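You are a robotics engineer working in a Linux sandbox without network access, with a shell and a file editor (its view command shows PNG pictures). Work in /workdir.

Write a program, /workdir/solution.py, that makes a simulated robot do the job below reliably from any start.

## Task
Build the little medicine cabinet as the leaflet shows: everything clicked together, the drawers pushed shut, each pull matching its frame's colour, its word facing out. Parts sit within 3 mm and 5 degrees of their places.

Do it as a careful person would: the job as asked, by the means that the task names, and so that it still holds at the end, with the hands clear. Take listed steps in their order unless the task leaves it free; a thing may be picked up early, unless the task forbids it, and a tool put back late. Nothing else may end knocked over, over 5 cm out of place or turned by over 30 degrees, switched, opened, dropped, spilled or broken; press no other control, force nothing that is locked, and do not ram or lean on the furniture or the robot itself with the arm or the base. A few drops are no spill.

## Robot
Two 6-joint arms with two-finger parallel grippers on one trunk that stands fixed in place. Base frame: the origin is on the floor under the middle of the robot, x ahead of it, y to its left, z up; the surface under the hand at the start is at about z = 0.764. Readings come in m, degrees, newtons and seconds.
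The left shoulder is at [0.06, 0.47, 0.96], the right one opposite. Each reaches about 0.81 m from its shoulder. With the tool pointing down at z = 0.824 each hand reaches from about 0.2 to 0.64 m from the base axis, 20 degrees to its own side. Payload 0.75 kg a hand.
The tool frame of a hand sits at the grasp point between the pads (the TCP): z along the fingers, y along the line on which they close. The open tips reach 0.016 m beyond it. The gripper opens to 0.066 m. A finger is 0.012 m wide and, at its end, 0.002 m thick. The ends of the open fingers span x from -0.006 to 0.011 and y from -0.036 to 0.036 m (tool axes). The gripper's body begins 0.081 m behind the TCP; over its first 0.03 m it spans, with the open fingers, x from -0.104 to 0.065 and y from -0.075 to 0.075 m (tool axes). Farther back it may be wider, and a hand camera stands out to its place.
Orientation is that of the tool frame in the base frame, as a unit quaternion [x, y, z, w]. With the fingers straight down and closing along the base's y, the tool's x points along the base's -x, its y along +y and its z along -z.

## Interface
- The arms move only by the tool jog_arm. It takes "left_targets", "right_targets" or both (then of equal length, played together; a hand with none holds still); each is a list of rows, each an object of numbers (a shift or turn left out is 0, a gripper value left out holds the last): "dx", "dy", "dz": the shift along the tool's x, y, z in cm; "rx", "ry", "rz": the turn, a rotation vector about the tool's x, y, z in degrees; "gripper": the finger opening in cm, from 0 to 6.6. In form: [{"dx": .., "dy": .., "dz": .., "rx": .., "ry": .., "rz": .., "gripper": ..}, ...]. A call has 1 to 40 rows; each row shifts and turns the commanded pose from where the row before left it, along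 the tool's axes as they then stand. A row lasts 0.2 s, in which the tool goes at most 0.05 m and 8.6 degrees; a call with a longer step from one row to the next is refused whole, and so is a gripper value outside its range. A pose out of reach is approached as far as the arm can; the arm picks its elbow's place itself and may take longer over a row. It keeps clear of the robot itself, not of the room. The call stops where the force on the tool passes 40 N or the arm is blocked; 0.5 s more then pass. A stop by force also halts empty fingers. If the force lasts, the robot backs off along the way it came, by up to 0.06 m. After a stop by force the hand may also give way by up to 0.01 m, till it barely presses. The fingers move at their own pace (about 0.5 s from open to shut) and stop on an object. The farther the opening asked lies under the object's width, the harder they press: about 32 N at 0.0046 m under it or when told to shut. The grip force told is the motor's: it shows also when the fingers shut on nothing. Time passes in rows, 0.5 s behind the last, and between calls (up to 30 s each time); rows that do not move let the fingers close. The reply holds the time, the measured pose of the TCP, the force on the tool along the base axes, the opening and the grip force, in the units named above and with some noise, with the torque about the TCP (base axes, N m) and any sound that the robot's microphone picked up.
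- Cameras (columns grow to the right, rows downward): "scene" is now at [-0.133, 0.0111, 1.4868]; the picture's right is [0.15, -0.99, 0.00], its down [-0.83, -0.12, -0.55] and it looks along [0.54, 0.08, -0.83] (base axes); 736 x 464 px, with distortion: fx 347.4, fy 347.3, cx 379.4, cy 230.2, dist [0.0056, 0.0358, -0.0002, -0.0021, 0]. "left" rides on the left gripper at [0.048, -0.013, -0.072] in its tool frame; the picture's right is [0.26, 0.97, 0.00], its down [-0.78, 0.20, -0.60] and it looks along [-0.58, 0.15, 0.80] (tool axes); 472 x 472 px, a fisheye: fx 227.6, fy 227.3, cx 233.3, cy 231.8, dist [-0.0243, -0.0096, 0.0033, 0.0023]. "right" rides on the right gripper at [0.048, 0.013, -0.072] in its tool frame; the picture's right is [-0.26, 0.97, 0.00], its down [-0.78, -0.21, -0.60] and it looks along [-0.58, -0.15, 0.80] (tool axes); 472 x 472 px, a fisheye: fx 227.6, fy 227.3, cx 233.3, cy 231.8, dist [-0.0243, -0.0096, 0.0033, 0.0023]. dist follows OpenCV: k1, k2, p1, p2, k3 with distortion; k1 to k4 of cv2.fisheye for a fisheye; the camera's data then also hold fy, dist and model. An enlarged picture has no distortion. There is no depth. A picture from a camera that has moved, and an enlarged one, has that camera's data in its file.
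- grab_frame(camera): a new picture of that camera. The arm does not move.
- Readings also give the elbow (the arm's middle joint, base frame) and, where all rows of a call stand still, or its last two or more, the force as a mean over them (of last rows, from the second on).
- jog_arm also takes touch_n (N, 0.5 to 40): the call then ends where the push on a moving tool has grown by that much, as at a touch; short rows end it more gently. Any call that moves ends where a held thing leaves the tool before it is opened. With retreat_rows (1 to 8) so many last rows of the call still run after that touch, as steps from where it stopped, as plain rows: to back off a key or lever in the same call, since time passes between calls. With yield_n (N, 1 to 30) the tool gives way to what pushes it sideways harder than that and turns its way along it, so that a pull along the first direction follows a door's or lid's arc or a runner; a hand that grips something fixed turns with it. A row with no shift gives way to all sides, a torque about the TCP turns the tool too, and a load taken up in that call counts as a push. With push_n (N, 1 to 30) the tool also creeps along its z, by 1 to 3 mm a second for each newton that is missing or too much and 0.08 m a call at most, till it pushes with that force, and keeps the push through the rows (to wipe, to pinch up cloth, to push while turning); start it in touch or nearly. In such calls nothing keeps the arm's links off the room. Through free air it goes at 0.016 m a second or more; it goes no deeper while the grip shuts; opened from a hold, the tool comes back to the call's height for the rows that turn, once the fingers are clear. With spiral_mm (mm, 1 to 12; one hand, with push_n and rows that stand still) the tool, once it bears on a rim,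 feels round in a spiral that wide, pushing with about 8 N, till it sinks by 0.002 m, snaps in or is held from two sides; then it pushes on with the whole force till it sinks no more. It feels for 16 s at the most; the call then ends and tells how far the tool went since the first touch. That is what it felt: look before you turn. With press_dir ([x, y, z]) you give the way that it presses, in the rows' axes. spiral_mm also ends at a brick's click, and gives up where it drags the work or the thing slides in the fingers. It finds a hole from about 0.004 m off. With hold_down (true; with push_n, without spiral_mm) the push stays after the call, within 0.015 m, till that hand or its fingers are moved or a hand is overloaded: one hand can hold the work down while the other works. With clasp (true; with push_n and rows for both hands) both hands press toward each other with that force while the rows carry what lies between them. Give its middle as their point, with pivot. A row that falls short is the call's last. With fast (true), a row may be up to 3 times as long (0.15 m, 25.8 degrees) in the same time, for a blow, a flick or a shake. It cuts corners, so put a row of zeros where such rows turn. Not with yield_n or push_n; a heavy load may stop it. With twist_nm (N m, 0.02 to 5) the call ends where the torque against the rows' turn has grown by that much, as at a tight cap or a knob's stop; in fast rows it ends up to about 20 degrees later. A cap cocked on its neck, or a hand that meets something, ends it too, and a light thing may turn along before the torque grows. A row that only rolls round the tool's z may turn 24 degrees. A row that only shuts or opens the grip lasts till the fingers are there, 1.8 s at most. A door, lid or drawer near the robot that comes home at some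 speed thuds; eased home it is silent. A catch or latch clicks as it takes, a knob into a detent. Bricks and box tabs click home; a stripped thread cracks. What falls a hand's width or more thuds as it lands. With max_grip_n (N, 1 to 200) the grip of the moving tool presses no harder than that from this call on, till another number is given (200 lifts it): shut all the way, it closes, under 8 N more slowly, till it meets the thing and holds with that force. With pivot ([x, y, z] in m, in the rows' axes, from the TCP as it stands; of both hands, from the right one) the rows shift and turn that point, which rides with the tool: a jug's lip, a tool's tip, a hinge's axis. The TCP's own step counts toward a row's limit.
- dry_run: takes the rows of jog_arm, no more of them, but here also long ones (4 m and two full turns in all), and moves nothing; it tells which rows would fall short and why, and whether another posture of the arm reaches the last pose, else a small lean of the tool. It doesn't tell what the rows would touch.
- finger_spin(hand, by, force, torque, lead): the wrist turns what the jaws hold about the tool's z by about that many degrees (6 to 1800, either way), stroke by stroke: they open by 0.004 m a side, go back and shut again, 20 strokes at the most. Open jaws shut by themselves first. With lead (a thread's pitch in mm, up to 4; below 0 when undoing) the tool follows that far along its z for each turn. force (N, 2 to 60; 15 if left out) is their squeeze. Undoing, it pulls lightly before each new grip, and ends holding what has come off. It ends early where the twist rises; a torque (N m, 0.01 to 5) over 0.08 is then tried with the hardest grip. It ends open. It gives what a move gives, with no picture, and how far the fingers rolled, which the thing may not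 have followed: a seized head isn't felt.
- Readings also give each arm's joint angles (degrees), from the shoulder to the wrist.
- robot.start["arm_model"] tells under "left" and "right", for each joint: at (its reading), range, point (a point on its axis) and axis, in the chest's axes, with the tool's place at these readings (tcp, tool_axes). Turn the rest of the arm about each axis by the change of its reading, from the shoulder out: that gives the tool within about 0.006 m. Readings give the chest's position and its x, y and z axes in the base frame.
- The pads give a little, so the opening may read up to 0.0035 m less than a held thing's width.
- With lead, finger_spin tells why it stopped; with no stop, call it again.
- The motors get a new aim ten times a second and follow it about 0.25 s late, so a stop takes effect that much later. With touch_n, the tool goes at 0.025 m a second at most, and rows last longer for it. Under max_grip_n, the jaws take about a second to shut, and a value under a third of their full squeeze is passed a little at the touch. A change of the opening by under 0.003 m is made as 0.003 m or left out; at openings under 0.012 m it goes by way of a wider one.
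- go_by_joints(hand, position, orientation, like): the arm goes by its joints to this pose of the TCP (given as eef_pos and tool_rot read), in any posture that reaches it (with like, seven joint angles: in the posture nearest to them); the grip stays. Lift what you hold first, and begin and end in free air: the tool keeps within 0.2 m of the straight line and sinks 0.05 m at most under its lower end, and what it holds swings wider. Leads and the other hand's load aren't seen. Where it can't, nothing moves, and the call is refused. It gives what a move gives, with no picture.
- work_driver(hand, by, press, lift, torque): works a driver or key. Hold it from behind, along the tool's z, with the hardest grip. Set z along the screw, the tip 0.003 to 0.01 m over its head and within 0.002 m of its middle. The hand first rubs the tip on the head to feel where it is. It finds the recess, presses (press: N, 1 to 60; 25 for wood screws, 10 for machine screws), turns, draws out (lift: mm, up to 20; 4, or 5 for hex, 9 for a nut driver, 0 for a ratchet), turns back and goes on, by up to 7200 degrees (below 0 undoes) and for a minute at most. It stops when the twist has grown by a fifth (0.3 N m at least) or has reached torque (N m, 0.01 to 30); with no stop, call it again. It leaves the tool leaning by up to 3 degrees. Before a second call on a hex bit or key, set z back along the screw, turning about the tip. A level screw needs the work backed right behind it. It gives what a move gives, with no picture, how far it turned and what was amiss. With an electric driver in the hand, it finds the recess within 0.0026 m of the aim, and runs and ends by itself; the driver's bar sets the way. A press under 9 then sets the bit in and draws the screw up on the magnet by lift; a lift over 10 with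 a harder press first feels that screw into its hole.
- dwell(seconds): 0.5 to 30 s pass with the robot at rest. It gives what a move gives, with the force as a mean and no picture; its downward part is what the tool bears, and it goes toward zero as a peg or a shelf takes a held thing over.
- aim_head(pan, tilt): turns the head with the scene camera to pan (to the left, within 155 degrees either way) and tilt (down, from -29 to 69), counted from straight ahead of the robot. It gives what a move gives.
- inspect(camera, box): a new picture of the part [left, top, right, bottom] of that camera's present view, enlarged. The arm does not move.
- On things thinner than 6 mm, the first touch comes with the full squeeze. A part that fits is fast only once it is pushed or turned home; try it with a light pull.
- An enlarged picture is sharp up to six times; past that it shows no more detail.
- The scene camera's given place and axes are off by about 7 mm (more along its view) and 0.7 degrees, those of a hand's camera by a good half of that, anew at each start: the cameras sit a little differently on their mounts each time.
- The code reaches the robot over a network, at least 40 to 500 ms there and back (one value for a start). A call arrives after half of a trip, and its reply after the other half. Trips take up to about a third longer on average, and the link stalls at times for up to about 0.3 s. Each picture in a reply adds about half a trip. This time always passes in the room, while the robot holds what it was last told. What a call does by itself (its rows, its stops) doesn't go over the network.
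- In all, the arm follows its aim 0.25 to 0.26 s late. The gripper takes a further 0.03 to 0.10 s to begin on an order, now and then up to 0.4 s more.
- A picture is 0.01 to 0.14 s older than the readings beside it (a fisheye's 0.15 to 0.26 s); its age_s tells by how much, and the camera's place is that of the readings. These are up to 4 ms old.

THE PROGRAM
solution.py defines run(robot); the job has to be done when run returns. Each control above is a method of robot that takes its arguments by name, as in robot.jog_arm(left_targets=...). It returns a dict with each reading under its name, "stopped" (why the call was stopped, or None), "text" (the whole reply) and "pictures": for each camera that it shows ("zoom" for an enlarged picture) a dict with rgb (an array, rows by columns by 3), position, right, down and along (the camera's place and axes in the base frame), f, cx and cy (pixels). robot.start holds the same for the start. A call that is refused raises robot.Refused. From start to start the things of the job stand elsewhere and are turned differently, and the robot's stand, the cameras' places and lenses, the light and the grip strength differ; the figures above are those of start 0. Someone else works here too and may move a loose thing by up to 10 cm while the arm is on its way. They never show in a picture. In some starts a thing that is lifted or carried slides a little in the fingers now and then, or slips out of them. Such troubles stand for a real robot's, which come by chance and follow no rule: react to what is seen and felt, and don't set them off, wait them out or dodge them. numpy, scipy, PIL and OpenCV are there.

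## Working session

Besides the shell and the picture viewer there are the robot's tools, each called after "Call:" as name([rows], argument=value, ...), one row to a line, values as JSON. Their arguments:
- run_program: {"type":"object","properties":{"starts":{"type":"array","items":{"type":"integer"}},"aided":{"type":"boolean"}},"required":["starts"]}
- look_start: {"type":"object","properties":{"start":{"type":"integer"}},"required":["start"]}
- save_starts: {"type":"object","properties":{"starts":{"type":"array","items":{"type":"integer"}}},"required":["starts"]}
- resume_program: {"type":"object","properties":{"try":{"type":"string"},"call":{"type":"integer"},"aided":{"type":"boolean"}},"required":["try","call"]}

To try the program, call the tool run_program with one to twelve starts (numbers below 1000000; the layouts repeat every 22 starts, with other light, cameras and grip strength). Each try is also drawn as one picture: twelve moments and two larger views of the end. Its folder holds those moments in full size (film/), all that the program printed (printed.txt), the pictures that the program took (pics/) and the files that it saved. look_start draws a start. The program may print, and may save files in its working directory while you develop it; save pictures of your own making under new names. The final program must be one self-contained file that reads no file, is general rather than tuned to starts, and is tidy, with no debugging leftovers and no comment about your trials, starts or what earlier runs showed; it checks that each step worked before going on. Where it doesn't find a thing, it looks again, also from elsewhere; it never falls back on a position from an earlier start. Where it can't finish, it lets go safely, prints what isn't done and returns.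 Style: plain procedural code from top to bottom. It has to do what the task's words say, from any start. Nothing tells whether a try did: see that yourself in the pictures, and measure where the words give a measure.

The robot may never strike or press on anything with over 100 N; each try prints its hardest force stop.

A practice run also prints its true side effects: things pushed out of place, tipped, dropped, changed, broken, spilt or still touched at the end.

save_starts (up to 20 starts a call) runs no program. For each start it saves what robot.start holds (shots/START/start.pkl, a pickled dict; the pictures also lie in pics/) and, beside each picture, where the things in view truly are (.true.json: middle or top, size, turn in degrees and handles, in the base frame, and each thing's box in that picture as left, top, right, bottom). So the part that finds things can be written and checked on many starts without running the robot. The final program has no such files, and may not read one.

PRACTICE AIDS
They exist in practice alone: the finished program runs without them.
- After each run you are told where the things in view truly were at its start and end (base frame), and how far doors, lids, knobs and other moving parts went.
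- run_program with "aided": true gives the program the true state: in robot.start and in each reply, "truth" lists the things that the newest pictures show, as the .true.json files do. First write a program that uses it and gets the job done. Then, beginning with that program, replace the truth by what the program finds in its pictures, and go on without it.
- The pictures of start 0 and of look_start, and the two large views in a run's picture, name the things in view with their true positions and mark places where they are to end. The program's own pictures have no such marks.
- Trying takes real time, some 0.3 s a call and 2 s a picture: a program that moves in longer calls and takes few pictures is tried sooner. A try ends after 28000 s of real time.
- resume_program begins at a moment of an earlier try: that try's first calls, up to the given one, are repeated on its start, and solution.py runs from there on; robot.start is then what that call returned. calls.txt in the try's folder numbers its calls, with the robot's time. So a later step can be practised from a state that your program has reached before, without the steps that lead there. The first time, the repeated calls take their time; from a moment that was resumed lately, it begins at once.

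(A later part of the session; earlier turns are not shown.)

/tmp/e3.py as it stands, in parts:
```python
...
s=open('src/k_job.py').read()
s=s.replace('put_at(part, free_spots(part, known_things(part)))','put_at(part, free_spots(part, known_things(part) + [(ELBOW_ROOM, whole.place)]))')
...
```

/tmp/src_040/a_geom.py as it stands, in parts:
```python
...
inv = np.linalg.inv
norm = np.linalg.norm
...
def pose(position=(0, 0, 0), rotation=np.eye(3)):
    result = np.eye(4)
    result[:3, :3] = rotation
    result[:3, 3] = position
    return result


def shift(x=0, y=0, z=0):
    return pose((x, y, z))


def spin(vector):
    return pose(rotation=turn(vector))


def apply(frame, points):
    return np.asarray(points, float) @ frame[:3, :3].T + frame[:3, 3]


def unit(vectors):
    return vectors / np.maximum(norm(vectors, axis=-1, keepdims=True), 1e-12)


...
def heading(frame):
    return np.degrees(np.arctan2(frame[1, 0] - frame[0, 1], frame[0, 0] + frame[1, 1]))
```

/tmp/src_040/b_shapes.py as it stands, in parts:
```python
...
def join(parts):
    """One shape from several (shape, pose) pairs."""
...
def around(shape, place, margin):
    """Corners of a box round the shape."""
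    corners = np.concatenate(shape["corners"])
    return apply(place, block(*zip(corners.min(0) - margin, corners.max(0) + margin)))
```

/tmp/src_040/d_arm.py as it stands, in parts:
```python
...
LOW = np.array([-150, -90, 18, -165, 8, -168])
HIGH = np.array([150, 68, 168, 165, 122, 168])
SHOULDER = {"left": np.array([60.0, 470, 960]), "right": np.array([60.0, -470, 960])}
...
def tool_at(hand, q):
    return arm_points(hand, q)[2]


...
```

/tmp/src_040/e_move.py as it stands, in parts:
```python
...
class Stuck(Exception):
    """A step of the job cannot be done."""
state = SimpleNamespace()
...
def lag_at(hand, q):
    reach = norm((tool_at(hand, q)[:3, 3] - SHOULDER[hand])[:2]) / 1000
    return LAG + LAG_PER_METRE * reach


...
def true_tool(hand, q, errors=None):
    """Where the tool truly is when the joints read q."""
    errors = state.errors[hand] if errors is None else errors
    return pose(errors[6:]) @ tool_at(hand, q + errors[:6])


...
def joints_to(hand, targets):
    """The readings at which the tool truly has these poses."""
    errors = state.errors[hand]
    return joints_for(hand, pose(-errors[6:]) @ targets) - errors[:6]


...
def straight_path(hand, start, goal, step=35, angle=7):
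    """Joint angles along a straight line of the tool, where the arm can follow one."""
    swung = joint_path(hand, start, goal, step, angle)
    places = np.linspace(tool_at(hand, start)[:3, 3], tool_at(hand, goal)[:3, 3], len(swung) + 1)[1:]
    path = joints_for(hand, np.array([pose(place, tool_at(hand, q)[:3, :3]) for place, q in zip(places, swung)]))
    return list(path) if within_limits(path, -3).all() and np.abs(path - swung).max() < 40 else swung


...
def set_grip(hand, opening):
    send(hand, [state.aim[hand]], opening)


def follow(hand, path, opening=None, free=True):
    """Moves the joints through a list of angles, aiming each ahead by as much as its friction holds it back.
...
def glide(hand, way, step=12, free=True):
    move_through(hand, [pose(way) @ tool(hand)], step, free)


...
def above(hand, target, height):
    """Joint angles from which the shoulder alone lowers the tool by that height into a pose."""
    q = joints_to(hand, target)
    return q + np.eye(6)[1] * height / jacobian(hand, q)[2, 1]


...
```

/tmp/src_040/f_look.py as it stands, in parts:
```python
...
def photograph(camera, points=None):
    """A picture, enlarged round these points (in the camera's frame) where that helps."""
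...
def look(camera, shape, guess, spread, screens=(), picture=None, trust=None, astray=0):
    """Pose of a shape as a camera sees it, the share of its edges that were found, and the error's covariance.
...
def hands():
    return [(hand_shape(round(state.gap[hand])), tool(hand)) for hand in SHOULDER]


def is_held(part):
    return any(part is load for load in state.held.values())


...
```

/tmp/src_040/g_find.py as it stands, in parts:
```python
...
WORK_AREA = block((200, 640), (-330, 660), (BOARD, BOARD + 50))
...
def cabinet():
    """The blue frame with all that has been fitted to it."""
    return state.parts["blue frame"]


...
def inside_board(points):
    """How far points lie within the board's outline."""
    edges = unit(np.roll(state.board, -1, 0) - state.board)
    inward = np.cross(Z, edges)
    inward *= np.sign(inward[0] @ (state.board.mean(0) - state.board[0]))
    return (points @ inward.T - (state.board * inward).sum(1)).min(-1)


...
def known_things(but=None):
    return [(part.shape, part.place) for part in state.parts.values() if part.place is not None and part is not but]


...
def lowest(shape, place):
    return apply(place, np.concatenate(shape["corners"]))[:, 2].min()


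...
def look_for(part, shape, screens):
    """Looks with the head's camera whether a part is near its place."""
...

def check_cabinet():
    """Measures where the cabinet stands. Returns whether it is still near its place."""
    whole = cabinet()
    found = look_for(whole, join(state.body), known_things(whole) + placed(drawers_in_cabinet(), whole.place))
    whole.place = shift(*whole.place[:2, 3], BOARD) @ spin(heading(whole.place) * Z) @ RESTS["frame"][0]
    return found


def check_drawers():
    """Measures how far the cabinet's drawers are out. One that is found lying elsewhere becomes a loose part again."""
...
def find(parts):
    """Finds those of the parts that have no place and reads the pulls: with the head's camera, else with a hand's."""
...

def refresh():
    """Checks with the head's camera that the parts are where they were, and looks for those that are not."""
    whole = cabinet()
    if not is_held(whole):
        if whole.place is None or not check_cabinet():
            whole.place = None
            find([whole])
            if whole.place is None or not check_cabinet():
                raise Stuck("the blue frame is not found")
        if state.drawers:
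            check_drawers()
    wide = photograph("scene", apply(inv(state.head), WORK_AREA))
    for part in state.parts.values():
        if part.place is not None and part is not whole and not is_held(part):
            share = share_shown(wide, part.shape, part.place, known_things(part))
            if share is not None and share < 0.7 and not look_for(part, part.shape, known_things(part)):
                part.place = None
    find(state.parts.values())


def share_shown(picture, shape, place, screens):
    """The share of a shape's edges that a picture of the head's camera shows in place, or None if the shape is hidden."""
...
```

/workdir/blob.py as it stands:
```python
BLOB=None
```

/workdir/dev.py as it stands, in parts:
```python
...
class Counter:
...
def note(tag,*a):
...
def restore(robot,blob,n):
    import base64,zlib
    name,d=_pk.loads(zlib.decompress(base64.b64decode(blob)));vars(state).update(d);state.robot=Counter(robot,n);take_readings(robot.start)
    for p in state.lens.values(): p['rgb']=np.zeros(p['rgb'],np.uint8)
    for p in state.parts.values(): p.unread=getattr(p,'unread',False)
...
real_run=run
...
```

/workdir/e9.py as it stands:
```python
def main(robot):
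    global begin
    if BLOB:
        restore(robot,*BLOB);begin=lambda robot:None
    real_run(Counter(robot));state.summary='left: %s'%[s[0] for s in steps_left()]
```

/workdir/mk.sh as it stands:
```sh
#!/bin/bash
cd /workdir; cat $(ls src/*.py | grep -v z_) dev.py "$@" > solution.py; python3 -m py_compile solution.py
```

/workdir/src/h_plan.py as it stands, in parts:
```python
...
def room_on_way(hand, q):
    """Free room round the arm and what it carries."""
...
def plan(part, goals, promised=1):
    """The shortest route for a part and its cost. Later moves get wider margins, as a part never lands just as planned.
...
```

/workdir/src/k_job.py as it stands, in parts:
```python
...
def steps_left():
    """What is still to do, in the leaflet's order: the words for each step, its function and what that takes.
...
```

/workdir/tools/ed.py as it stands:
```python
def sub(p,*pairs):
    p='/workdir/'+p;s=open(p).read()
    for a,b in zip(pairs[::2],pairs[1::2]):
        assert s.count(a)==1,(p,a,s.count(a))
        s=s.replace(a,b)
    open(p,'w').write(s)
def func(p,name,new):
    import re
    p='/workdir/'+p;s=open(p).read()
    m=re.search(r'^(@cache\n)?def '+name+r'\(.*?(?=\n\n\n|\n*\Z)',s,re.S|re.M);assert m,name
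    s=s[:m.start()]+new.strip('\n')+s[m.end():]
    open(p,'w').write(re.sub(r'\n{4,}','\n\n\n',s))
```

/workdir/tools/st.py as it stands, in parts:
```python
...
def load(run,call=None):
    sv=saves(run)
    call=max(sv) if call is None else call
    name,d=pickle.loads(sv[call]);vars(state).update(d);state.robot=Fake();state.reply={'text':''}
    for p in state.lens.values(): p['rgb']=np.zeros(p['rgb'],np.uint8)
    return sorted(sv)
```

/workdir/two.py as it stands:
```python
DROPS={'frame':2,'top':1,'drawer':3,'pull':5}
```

```bash
cd /workdir; sed -n '/refreshed call 173/,$p' runs/040_start61/log.txt | grep -v -E "\. there|\. at " | cut -c1-300 | sed -n 8,24p; grep -h "travel" runs/03[056]_start*/log.txt runs/040*/log.txt | awk '$5>100' | cut -c1-40 | sort -k5 -n -r | head -8
```

```text
  . gap 2.7
  ~left white #164 0.79 [-0.2 -0.1  0.8  0.7 -0.3  0.4]
  ~left white #165 0.80 [-0.2  0.   0.5  1.2 -0.5  0.4]
  . grip [-0.23  0.35  0.52  0.58  0.28  0.31]
  . travel left 24 481.77 [9, 14, 9, 4, 0, -1, 13, 30, 30, 30, 30, 30, 30, 30, 30, 30, 30, 30, 30, 30, 30, 30, 22, 21]
Starting the step again: the left arm finds no clear way
!! TROUBLE the left arm finds no clear way call 182
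  . travel left 34 481.77 [9, 14, 9, 4, 0, -1, 13, 30, 30, 30, 30, 30, 30, 30, 30, 30, 30, 30, 30, 30, 30, 30, 30, 30, 30, 30, 30, 30, 30, 30, 30, 30, 30, 30]
Starting the step again: the left arm finds no clear way
!! TROUBLE the left arm finds no clear way call 182
  . travel left 34 481.77 [9, 14, 9, 4, 0, -1, 13, 30, 30, 30, 30, 30, 30, 30, 30, 30, 30, 30, 30, 30, 30, 30, 30, 30, 30, 30, 30, 30, 30, 30, 30, 30, 30, 30]
Starting the step again: the left arm finds no clear way
!! TROUBLE the left arm finds no clear way call 182
  . travel left 34 481.77 [9, 14, 9, 4, 0, -1, 13, 30, 30, 30, 30, 30, 30, 30, 30, 30, 30, 30, 30, 30, 30, 30, 30, 30, 30, 30, 30, 30, 30, 30, 30, 30, 30, 30]
Starting the step again: the left arm finds no clear way
!! TROUBLE the left arm finds no clear way call 182
  . travel left 34 481.77 [9, 14, 9, 4, 0, -1, 13, 30, 30, 30, 30, 30, 30, 30, 30, 30, 30, 30, 30, 30, 30, 30, 30, 30, 30, 30, 30, 30, 30, 30, 30, 30, 30, 30]
  . travel right 37 704.68 [19, 29, 29, 
  . travel right 37 704.68 [19, 29, 29, 
  . travel right 37 704.68 [19, 29, 29, 
  . travel right 37 704.68 [19, 29, 29, 
  . travel right 37 704.68 [19, 29, 29, 
  . travel right 37 704.68 [19, 29, 29, 
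  . travel left 34 481.77 [9, 14, 9, 4, 
  . travel left 34 481.77 [9, 14, 9, 4, 
```

```bash
cd /workdir; python3 - <<'EOF'
import sys; sys.path.insert(0,'tools')
from ed import sub, func
func('src/h_plan.py','raised','''
def raised(hand, q, height, inward):
    """Joint angles that have the tool higher up and nearer to the shoulder. With inward None, the shoulder alone lifts it."""
    place = true_tool(hand, q)
    if inward is None:
        return np.clip(above(hand, place, height), LOW + 4, HIGH - 4)
    way = height * Z + inward * unit((SHOULDER[hand] - place[:3, 3]) * (1, 1, 0))
    return np.clip(joints_to(hand, pose(way) @ place), LOW + 4, HIGH - 4)
''')
func('src/h_plan.py','travel','''
def travel(hand, goal, opening=None):
    """Moves through free air to these joint angles, by the shortest way that keeps well clear and a load over the board."""
    start = state.joints[hand]
    heights = [tool_at(hand, q)[2, 3] for q in (start, goal)]
    levels = [level for level in (870, 910, 960, 1010, 1060, 1110, 1160) if level > min(heights)]
    lifts = [(level, inward) for level in levels for inward in (0, 60, 130, 200)] + [(level, None) for level in levels]
    ways = [[raised(hand, q, max(level - height, 0), inward) for q, height in zip((start, goal), heights)] for level, inward in lifts]
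    ends = [(true_tool(hand, q)[:3, 3], room_on_way(hand, q)) for q in (start, goal)]
    best = np.inf, None
    for way in [[]] + ways:
        path = [start]
        for q in way + [goal]:
            path += straight_path(hand, path[-1], q, 25, 6) + [q]
        cost = len(path)
        for q in path[1:-1]:
            if cost > best[0]:
                break
            point = true_tool(hand, q)[:3, 3]
            wanted = min(22, *(room + 0.25 * norm(point - end) for end, room in ends))
            cost += 0.3 * max(wanted - room_on_way(hand, q), 0) ** 2
            cost += 0.03 * max(30 - inside_board(point), 0) * (state.held[hand] is not None)
        if cost < best[0]:
            best = cost, path
        if best[0] == len(best[1]):
            break
    note("travel", hand, len(best[1]), best[0] - len(best[1]), best[0] > len(best[1]) + 30 and [int(room_on_way(hand, q)) for q in best[1]])
    if best[0] - len(best[1]) > 400:
        raise Stuck(f"the {hand} arm finds no clear way")
    follow(hand, best[1][1:], opening)
''')
EOF
./mk.sh blob.py e9.py; cat > /tmp/t61.py <<'EOF'
import sys;sys.path.insert(0,'/workdir/tools');sys.path.insert(0,'/workdir')
from st import *
import time
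load('040_start61',173)
print(state.board.round())
p=state.parts['top'];seats=[shift(z=100)@spin(a*Z) for a in(0,180)]
S.follow=lambda *a,**k:None
for dx,dy,yaw in((0,0,0),(0,-10,10),(-10,0,-15),(-40,0,20),(10,10,0),(0,-30,0)):
    load('040_start61',173);p=state.parts['top']
    p.place=shift(dx,dy)@p.place@spin(yaw*Z)
    c,r=plan(p,[SimpleNamespace(seat=s,place=cabinet().place@s,way_out=35*Z,cost=0) for s in seats])
    hand,g,goal=r[0];goal=getattr(goal,'place',goal)
    state.joints[hand]=joints_to(hand,shift(z=41)@p.place@g.pose);p.grip,p.grasp=g.pose,g;state.held[hand]=p;state.gap[hand]=3;p.place=shift(z=41)@p.place
    t=time.time()
    try: travel(hand,joints_to(hand,shift(z=27)@goal@g.pose))
    except Stuck as e: print(e)
    print(round(time.time()-t,1),'s')
EOF
python3 /tmp/t61.py | grep -v plan | cut -c1-220
```

```text
[[ 238.  603.  773.]
 [ 246. -154.  773.]
 [ 634. -150.  773.]
 [ 626.  607.  773.]]
  . travel left 21 0.0 False
0.8 s
  . travel left 20 0.0 False
0.8 s
  . travel left 19 102.52 [8, 10, 10, 12, 13, 15, 20, 26, 26, 28, 30, 30, 30, 30, 30, 30, 30, 22, 22]
0.8 s
  . travel left 20 179.77 [3, 5, 6, 8, 8, 11, 17, 30, 30, 29, 27, 30, 30, 30, 30, 30, 30, 30, 22, 22]
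1.0 s
  . travel left 21 65.87 [10, 12, 13, 14, 15, 17, 22, 30, 30, 24, 29, 30, 30, 30, 30, 30, 30, 30, 30, 22, 22]
0.9 s
  . travel left 24 0.0 False
0.5 s
```

```bash
cd /workdir; python3 - <<'EOF'
import sys; sys.path.insert(0,'tools')
from ed import sub, func
sub('src/g_find.py','''def check_cabinet():
''','''def look_on_cabinet(part):
    """Looks whether a frame or the top, last known to be over the cabinet, has come down on it."""
    whole = cabinet()
    if part.kind not in ("frame", "top") or whole.place is None or norm((part.place - whole.place)[:2, 3]) > 100:
        return False
    rim = around(join(state.body), whole.place, 0)[:, 2].max()
    guess = shift(z=rim - lowest(part.shape, part.place)) @ part.place
    screens = known_things(part) + hands()
    picture = photograph("scene", around(part.shape, inv(state.head) @ guess, 45))
    fits = [look("scene", part.shape, guess @ spin(yaw * Z), (8, 8), screens, picture, (25, 25), 30) for yaw in (0, -20, 20)]
    place, share, _ = max(fits, key=lambda fit: fit[1])
    if share > 0.68:
        part.place = place
    return share > 0.68


def check_cabinet():
''')
func('src/g_find.py','refresh','''
def refresh():
    """Checks with the head's camera that the parts are where they were, and looks for those that are not."""
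    whole = cabinet()
    wide = photograph("scene", apply(inv(state.head), WORK_AREA))
    for part in state.parts.values():
        if part.place is not None and part is not whole and not is_held(part):
            share = share_shown(wide, part.shape, part.place, known_things(part))
            if share is not None and share < 0.7:
                if not look_on_cabinet(part) and not look_for(part, part.shape, known_things(part)):
                    part.place = None
    if not is_held(whole):
        if whole.place is None or not check_cabinet():
            whole.place = None
            find([whole])
            if whole.place is None or not check_cabinet():
                raise Stuck("the blue frame is not found")
        if state.drawers:
            check_drawers()
    find(state.parts.values())
''')
EOF
cat > e17.py <<'EOF'

MAXS=2
def main(robot):
    global begin
    restore(robot,*BLOB);begin=lambda robot:None
    p=state.parts[NAME];p.place=shift(*AT)@spin(heading(p.place)*Z)
    if NAME=='top': p.place=shift(*AT)@spin(heading(cabinet().place)*Z)
    state.aim={h:q-lag_at(h,q).mean(0) for h,q in state.joints.items()}
    set_grip('left',24);glide('left',40*Z)
    real_run(Counter(robot));state.summary='left: %s'%[s[0] for s in steps_left()]
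EOF
python3 tools/res.py 040_start56 47; echo "NAME='green frame';AT=(440.2,220.9,904.8)" > two.py; ./mk.sh blob.py e17.py two.py
```

```text
040_start56 47
```

Call:
resume_program(try="040_start56", call=59, aided=true)

```text
start 56: the program ran to its end; ended at 221 s after 66 calls; force stops 0; side effects: none; picture: runs/041_start56/film.png
truly, at the start (base frame, m): blue drawer frame middle [0.445, 0.22, 0.801], turned -90.0 degrees; small drawer middle [0.341, 0.515, 0.794], turned -90.0 degrees; small drawer middle [0.34, 0.37, 0.794], turned -90.0 degrees; small drawer middle [0.329, 0.038, 0.794], turned 176.0 degrees; green drawer frame middle [0.505, 0.37, 0.8], turned -90.0 degrees; yellow drawer frame middle [0.505, 0.515, 0.8], turned -90.0 degrees; cabinet top middle [0.505, 0.07, 0.783], turned -90.0 degrees; carrying handle middle [0.54, -0.07, 0.794], turned -90.0 degrees; blue drawer pull middle [0.428, -0.025, 0.781], turned -4.0 degrees; green drawer pull middle [0.421, -0.07, 0.781], turned 38.0 degrees; yellow drawer pull middle [0.31, -0.111, 0.781], turned -23.0 degrees; medicine cabinet kit board middle [0.415, 0.22, 0.768], turned -90.0 degrees; medicine cabinet leaflet middle [0.705, 0.22, 0.897], turned -90.0 degrees
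truly, at the end (base frame, m): blue drawer frame middle [0.444, 0.219, 0.801], turned -90.0 degrees; small drawer middle [0.341, 0.515, 0.794], turned -90.0 degrees; small drawer middle [0.34, 0.37, 0.794], turned -90.0 degrees; small drawer middle [0.329, 0.037, 0.794], turned 176.0 degrees; green drawer frame middle [0.444, 0.219, 0.852], turned -90.0 degrees; yellow drawer frame middle [0.444, 0.219, 0.902], turned -90.0 degrees; cabinet top middle [0.505, 0.07, 0.783], turned -90.0 degrees; carrying handle middle [0.54, -0.07, 0.794], turned -90.0 degrees; blue drawer pull middle [0.428, -0.025, 0.781], turned -4.0 degrees; green drawer pull middle [0.421, -0.07, 0.781], turned 38.0 degrees; yellow drawer pull middle [0.31, -0.111, 0.781], turned -23.0 degrees; yellow t-shirt middle [0.376, -0.428, 0.775], its own corners (two of the hem, then the upper outer ends) [[0.486, -0.4, 0.777], [0.485, -0.475, 0.772], [0.406, -0.494, 0.773], [0.406, -0.364, 0.775]], the middle of its top edge [0.488, -0.423, 0.773], 29% lying open; right tool box catch middle [0.638, -0.427, 0.896], turned to 0.0 degrees (shut 0.0, open 100.0); medicine cabinet kit board middle [0.415, 0.22, 0.768], turned -90.0 degrees
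truly, parts that move: right tool box catch turns from 0 (shut) to 100 (open) degrees: 0 at the start, 0 to 0 on the way, 0 at the end
 line 2073, in run | line 2128, in note | <run_path>.Enough: enough |  []
```

```bash
cd /workdir; grep -v -E "line up|\. at |\. there|\. press|~right|~left|sight|errors|travel|true small" runs/041_start56/log.txt | cut -c1-130 | head -24; python3 tools/res.py 040_start59 148; echo "NAME='top';AT=(450.8,99.4,981.6)" > two.py; ./mk.sh blob.py e17.py two.py
```

```text
  ~scene green #0 0.92 [ 0.6 -0.7 -4.   0.1  0.1  0.6]
  ~scene green #1 0.92 [ 0.8 -0.5 -4.   0.   0.1 20.6]
  ~scene green #2 0.92 [  0.3  -0.9  -4.    0.1   0.1 -19.4]
  ~scene blue #3 0.90 [ 1.  -0.1 -1.7  0.2  0.1  0.1]
== refreshed call 53 t=0
  . step click the green frame on
  ~scene blue #4 0.88 [ 0.4  0.1 -2.2  0.2  0.2 -0. ]
  . fingertip left 0.7 [-30  30  87  -3  64  14] [ 0.  0. -1.]
  ~scene blue #6 0.85 [-0.  -0.  -2.2  0.2  0.2  0. ]
  . touched [ 1.9  -0.69  0.62] [-4.8  4.2  6.6]
  ! call 63 heard: snap
     true blue drawer frame [0.445, 0.22, 0.801] -90.0 0
     true green drawer frame [0.445, 0.22, 0.852] -90.0 0
  ~scene blue/green #7 0.94 [-0.5 -0.  -1.3  0.1  0.  -0.1]
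== refreshed call 69 t=0
  . step click the yellow frame on
  . plan yellow frame 1 3.5 0.01 2 [('left', [503, 569, 822], [13, 32, 90, -3, 59, 13]), ('left', [445, 275, 922], [-25, 19, 89, -
  . gap 3.0
  . grip [ 0.69 -0.21  0.76 -0.48  0.05  0.03]
  . watch right 1.89 [406  56 916] [ 53  50  39   7  73 -21]
  ~scene blue/green #17 0.89 [ 0.4  0.1 -1.9  0.2  0.   0. ]
  ~scene blue/green #20 0.92 [-1.8 -0.6  0.5  0.2 -0.1  0. ]
  ~scene yellow #21 0.93 [-1.2  0.7 -0.4 -0.3 -0.2  0.2]
  ~scene blue/green #24 0.93 [-0.1 -0.   0.1  0.  -0.   0. ]
040_start59 148
```

Call:
resume_program(try="040_start59", call=160, aided=true)

```text
start 59: the program ran to its end; ended at 470 s after 117 calls; force stops 0; side effects: none; picture: runs/042_start59/film.png
truly, at the start (base frame, m): blue drawer frame middle [0.445, 0.12, 0.801], turned -90.0 degrees; small drawer middle [0.34, 0.415, 0.794], turned -90.0 degrees; small drawer middle [0.34, 0.27, 0.794], turned -90.0 degrees; small drawer middle [0.34, -0.03, 0.794], turned -90.0 degrees; green drawer frame middle [0.505, 0.27, 0.8], turned -90.0 degrees; yellow drawer frame middle [0.505, 0.415, 0.8], turned -90.0 degrees; cabinet top middle [0.504, -0.053, 0.783], turned -86.0 degrees; carrying handle middle [0.54, -0.17, 0.794], turned -90.0 degrees; blue drawer pull middle [0.395, -0.138, 0.781], turned 119.0 degrees; green drawer pull middle [0.49, -0.168, 0.781], turned 23.0 degrees; yellow drawer pull middle [0.371, -0.224, 0.781], turned 140.0 degrees; medicine cabinet kit board middle [0.415, 0.12, 0.768], turned -90.0 degrees; medicine cabinet leaflet middle [0.706, 0.136, 0.897], turned -92.0 degrees
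truly, at the end (base frame, m): blue drawer frame middle [0.44, 0.115, 0.801], turned -94.0 degrees; small drawer middle [0.34, 0.415, 0.794], turned -90.0 degrees; small drawer middle [0.34, 0.27, 0.794], turned -90.0 degrees; small drawer middle [0.34, -0.03, 0.794], turned -90.0 degrees; green drawer frame middle [0.44, 0.115, 0.852], turned -94.0 degrees; yellow drawer frame middle [0.44, 0.115, 0.902], turned -93.0 degrees; cabinet top middle [0.44, 0.115, 0.935], turned -93.0 degrees; carrying handle middle [0.44, 0.115, 0.954], turned -93.0 degrees; blue drawer pull middle [0.395, -0.138, 0.781], turned 119.0 degrees; green drawer pull middle [0.49, -0.168, 0.781], turned 23.0 degrees; yellow drawer pull middle [0.371, -0.224, 0.781], turned 140.0 degrees; yellow t-shirt middle [0.376, -0.528, 0.775], its own corners (two of the hem, then the upper outer ends) [[0.486, -0.5, 0.777], [0.485, -0.575, 0.772], [0.406, -0.594, 0.773], [0.406, -0.464, 0.775]], the middle of its top edge [0.488, -0.523, 0.773], 29% lying open; right tool box catch middle [0.638, -0.527, 0.896], turned to 0.0 degrees (shut 0.0, open 100.0)
truly, parts that move: right tool box catch turns from 0 (shut) to 100 (open) degrees: 0 at the start, 0 to 0 on the way, 0 at the end
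 line 2073, in run | line 2128, in note | <run_path>.Enough: enough |  []
```

```bash
cd /workdir; grep -v -E "line up|\. at |\. there|\. press|~right|~left|sight|errors|travel|true small" runs/042_start59/log.txt | cut -c1-130 | head -16
```

```text
  ~scene white #0 0.85 [ 0.3 -3.1  1.2  0.3 -0.  -0.9]
  ~scene white #1 0.85 [ 1.3 -2.8  1.2  0.3  0.  19.1]
  ~scene white #2 0.85 [ -0.8  -3.    1.2   0.3  -0.1 -20.9]
  ~scene blue/green/yellow #3 0.90 [ 0.1  0.1 -1.9  0.   0.1 -0.5]
== refreshed call 155 t=0
  . step click the top on
  . plan top 1 3.5 0.36 17 [('left', [457, 149, 957], [-40, 32, 61, 1, 84, -38]), ('left', [450, 174, 950], [-38, 27, 71, 1, 79, -
  . gap 2.9
  . grip [-0.19  0.17  0.27  0.48 -0.08  0.23]
  . watch right 1.88 [412 -46 959] [ 44  25  74  14  61 -38]
  ~scene blue/green/yellow #14 0.90 [ 0.1 -0.  -2.   0.1  0.1 -0.1]
  ~scene blue/green/yellow #17 0.93 [-1.6 -0.5  0.5  0.1 -0.1  0. ]
  ~scene white #18 0.88 [ 0.4 -0.3  0.1  0.1 -0.1 -0.2]
  ~scene blue/green/yellow #21 0.96 [-0.1 -0.   0.1  0.  -0.   0. ]
  ~scene white #22 0.88 [ 0.4  0.1 -0.2  0.  -0.  -0. ]
  . relative [ 2.67  1.3  24.82 -0.14 -0.49  0.35] ['right', 'scene']
```

```bash
cd /workdir && ls && cat tools/final.py && cat mk.sh && ls runs | tail -5
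```

```text
__pycache__
blob.py
dev.py
dev_old.py
e1.py
e10.py
e11.py
e12.py
e13.py
e14.py
e15.py
e16.py
e17.py
e2.py
e3.py
e4.py
e5.py
e6.py
e7.py
e8.py
e9.py
mk.sh
one.py
out
pics
runs
shots
solution.py
src
src_old
start0
tools
two.py
xlib.py
"""Builds the final solution.py from src/*.py, without the note(...) calls."""
import ast, glob, re, sys
text = "".join(open(f).read() for f in sorted(glob.glob("/workdir/src/*.py")))
tree = ast.parse(text)
drop = set()
def is_note(n):
    return isinstance(n, ast.Expr) and isinstance(n.value, ast.Call) and getattr(n.value.func, "id", "") == "note"
for n in ast.walk(tree):
    if is_note(n) or (isinstance(n, (ast.For, ast.If)) and not n.orelse and all(is_note(b) for b in n.body)):
        drop |= set(range(n.lineno, n.end_lineno + 1))
out = "".join(l for i, l in enumerate(text.splitlines(True), 1) if i not in drop)
out = re.sub(r"\n{4,}", "\n\n\n", out)
out = re.sub(r"\n+(# -{20})", r"\n\n\n\1", out)
compile(out, "solution.py", "exec")
assert "note(" not in out
open(sys.argv[1] if len(sys.argv) > 1 else "/workdir/solution.py", "w").write(out)
print(len(out.splitlines()), "lines")
#!/bin/bash
cd /workdir; cat $(ls src/*.py | grep -v z_) dev.py "$@" > solution.py; python3 -m py_compile solution.py
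040_start59
040_start60
040_start61
041_start56
042_start59
```

```bash
cd /workdir && python3 tools/res.py; ./mk.sh blob.py e9.py && cat blob.py | head -5 | cut -c1-200 && cat e9.py && cat dev.py && cat tools/tries.py
```

```text
BLOB=None
def main(robot):
    global begin
    if BLOB:
        restore(robot,*BLOB);begin=lambda robot:None
    real_run(Counter(robot));state.summary='left: %s'%[s[0] for s in steps_left()]

import pickle as _pk,time as _time
np.set_printoptions(precision=2,suppress=True,linewidth=170)
LOG=[];MOVES=[];VERB=True
def extra(r=None):
    r=r or state.reply
    return ' | '.join(l for l in r['text'].split('\n') if not l.startswith(('stops so far','time_s','left_','right_','chest','head pan','left joints allow','right joints allow')))
def tr(name): return [t for t in state.reply.get('truth') or [] if name in t['name']]
def tpose(t):
    c=np.array(t['centre'])*1000;n=t['name'];R=turn([0,0,t['yaw']+90])
    if 'pull' in n:
        return pose(c,R)@(spin([0,-90,0]) if t['tilt']>45 else np.eye(4))@shift(0,0,-10.5)
    off={'frame':(0,0,28 if 'blue' in n else 27.5),'top':(0,0,-5.5),'drawer':(-43.5,0,-21),'handle':(0,0,-21)}[n.split()[-1]]
    return pose(c,R)@pose(off)
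class Counter:
    def __init__(s,robot,n=0): s.r=robot;s.n=n;s.start=robot.start;s.Refused=robot.Refused
    def __getattr__(s,k):
        f=getattr(s.r,k)
        def g(**a): s.n+=1;return f(**a)
        return g
class Enough(BaseException): pass
STEPS=[];MAXS=99;SAVES={};TROUBLES=[];MAXT=14
def note(tag,*a):
    if tag=='move':
        h=a[0];r=state.reply
        MOVES.append(dict(h=h,aims=np.array(a[2]),q=state.joints[h].copy(),F=state.force[h].copy(),T=np.array(r[h+'_torque']),gap=state.gap[h],held=state.held[h] is not None,n=state.robot.n,t=r.get('time_s'),x=extra()))
        if extra().strip(): print('  ! call %d'%state.robot.n,extra()[:200])
    elif tag in('look','mount'):
        cam,p,shape,place,share,gap=a[:6]
        if VERB: print('  ~%s %s #%d %.2f'%(cam,'/'.join(sorted(set(shape['colours']))),len(LOG),share),np.round(gap,1))
        if not hasattr(note,'last'): note.last=[None,0];note.f=open('log.stream','wb')
        fresh=note.last[0] is not p['rgb'];note.last[0]=p['rgb']
        small=lambda s:{k:(v.astype(np.float32) if k=='edges' else v) for k,v in s.items() if k in('solids','colours','edges','corners')}
        LOG.append(note.f.tell())
        if fresh: note.last[1]=LOG[-1]
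        _pk.dump(dict(tag=tag,cam=cam,p={k:v for k,v in p.items() if k!='maps'} if fresh else note.last[1],shape=small(shape),place=place,share=share,gap=gap,screens=[({k:s[k] for k in('solids','colours')},q) for s,q in (a[6] if len(a)>6 else ())],truth=state.reply.get('truth'),t=state.reply.get('time_s'),eye=eye(cam)),note.f);note.f.flush()
    elif tag=='save':
        print('== %s call %d t=%.0f'%(a[0],state.robot.n,float(state.reply.get('time_s') or 0)))
        d={k:v for k,v in vars(state).items() if k not in('robot','reply','lens')};d['lens']={c:{k:(v if k!='rgb' else v.shape) for k,v in p.items() if k!='maps'} for c,p in state.lens.items()}
        for p in state.parts.values(): p.picture=None
        with open('saves.stream','ab') as f: _pk.dump((state.robot.n,_pk.dumps((a[0],d))),f)
    elif tag=='trouble':
        TROUBLES.append(str(a[0]));print('!! TROUBLE',a[0],'call',state.robot.n)
        if not isinstance(a[0],Stuck): import traceback;print(traceback.format_exc())
        if len(TROUBLES)>=MAXT: raise Enough('troubles')
    elif tag=='step':
        print('  . step',a[0]);STEPS.append(a[0])
        if len(STEPS)>MAXS: raise Enough('enough')
    elif tag=='faces':
        print('  . faces',a[0])
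    elif tag=='truth':
        for t in state.reply.get('truth') or []:
            if any(k in t['name'] for k in a) and abs(t['centre'][1]-cabinet().place[1,3]/1000)<0.04: print('     true',t['name'],t.get('centre'),t.get('yaw'),t.get('tilt'))
    else: print('  .',tag,*[np.round(v,2) if isinstance(v,(np.ndarray,float)) else v for v in a])
def restore(robot,blob,n):
    import base64,zlib
    name,d=_pk.loads(zlib.decompress(base64.b64decode(blob)));vars(state).update(d);state.robot=Counter(robot,n);take_readings(robot.start)
    for p in state.lens.values(): p['rgb']=np.zeros(p['rgb'],np.uint8)
    for p in state.parts.values(): p.unread=getattr(p,'unread',False)
def dend():
    _pk.dump(LOG,open('log.idx','wb'));_pk.dump(MOVES,open('moves.pkl','wb'))
real_run=run
def run(robot):
    import traceback,sys,io;msg='';out=sys.stdout;sys.stdout=buf=open('log.txt','w',buffering=1)
    try: main(robot)
    except (Exception,Enough): msg='\n'.join(l.strip() for l in traceback.format_exc().split('\n') if l.strip().startswith('File') or not l.startswith(' ')).replace('File "solution.py", ','').replace('\n',' | ');print(msg)
    import resource;print('cpu',_time.process_time(),'maxrss',resource.getrusage(0).ru_maxrss//1000);sys.stdout=out;dend();print(msg[-70:] or getattr(state,'summary',''),list(dict.fromkeys(TROUBLES)))
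import sys,glob,re
for f in sorted(glob.glob(f'runs/{sys.argv[1]}_start*/log.txt'),key=lambda f:int(re.search(r'start(\d+)',f)[1])):
    out=[];cur=None
    for l in open(f):
        if l.startswith('  . step'):
            w=l.split();n=l[9:].strip()
            k={'click':w[4][0].upper()+(w[5][0] if w[5]!='on' else w[4][1]),'put':'D'+n.split()[-2][0],'push':'s'+n.split()[-3][0],'check':'chk'}[w[2]]
            cur=[k,0,0,0,0,''];out.append(cur)
        elif cur:
            if l.startswith('  . lowered'): cur[1]+=1
            if l.startswith('  . relative'): cur[2]+=1
            if l.startswith('== set down'): cur[3]+=1
            if l.startswith('  . press'): cur[4]=max(cur[4],int(float(l.split()[2])))
            if l.startswith('!!'): cur[5]+='!'
    print(re.search(r'start(\d+)',f)[1].rjust(4),' '.join(c[0]+(f'{c[1]}' if c[1] else '')+(f'/{c[2]}' if c[2]>1+2*c[1] else '')+'^'*c[3]+(f'p{c[4]}' if c[4] else '')+c[5] for c in out[:26]))
```

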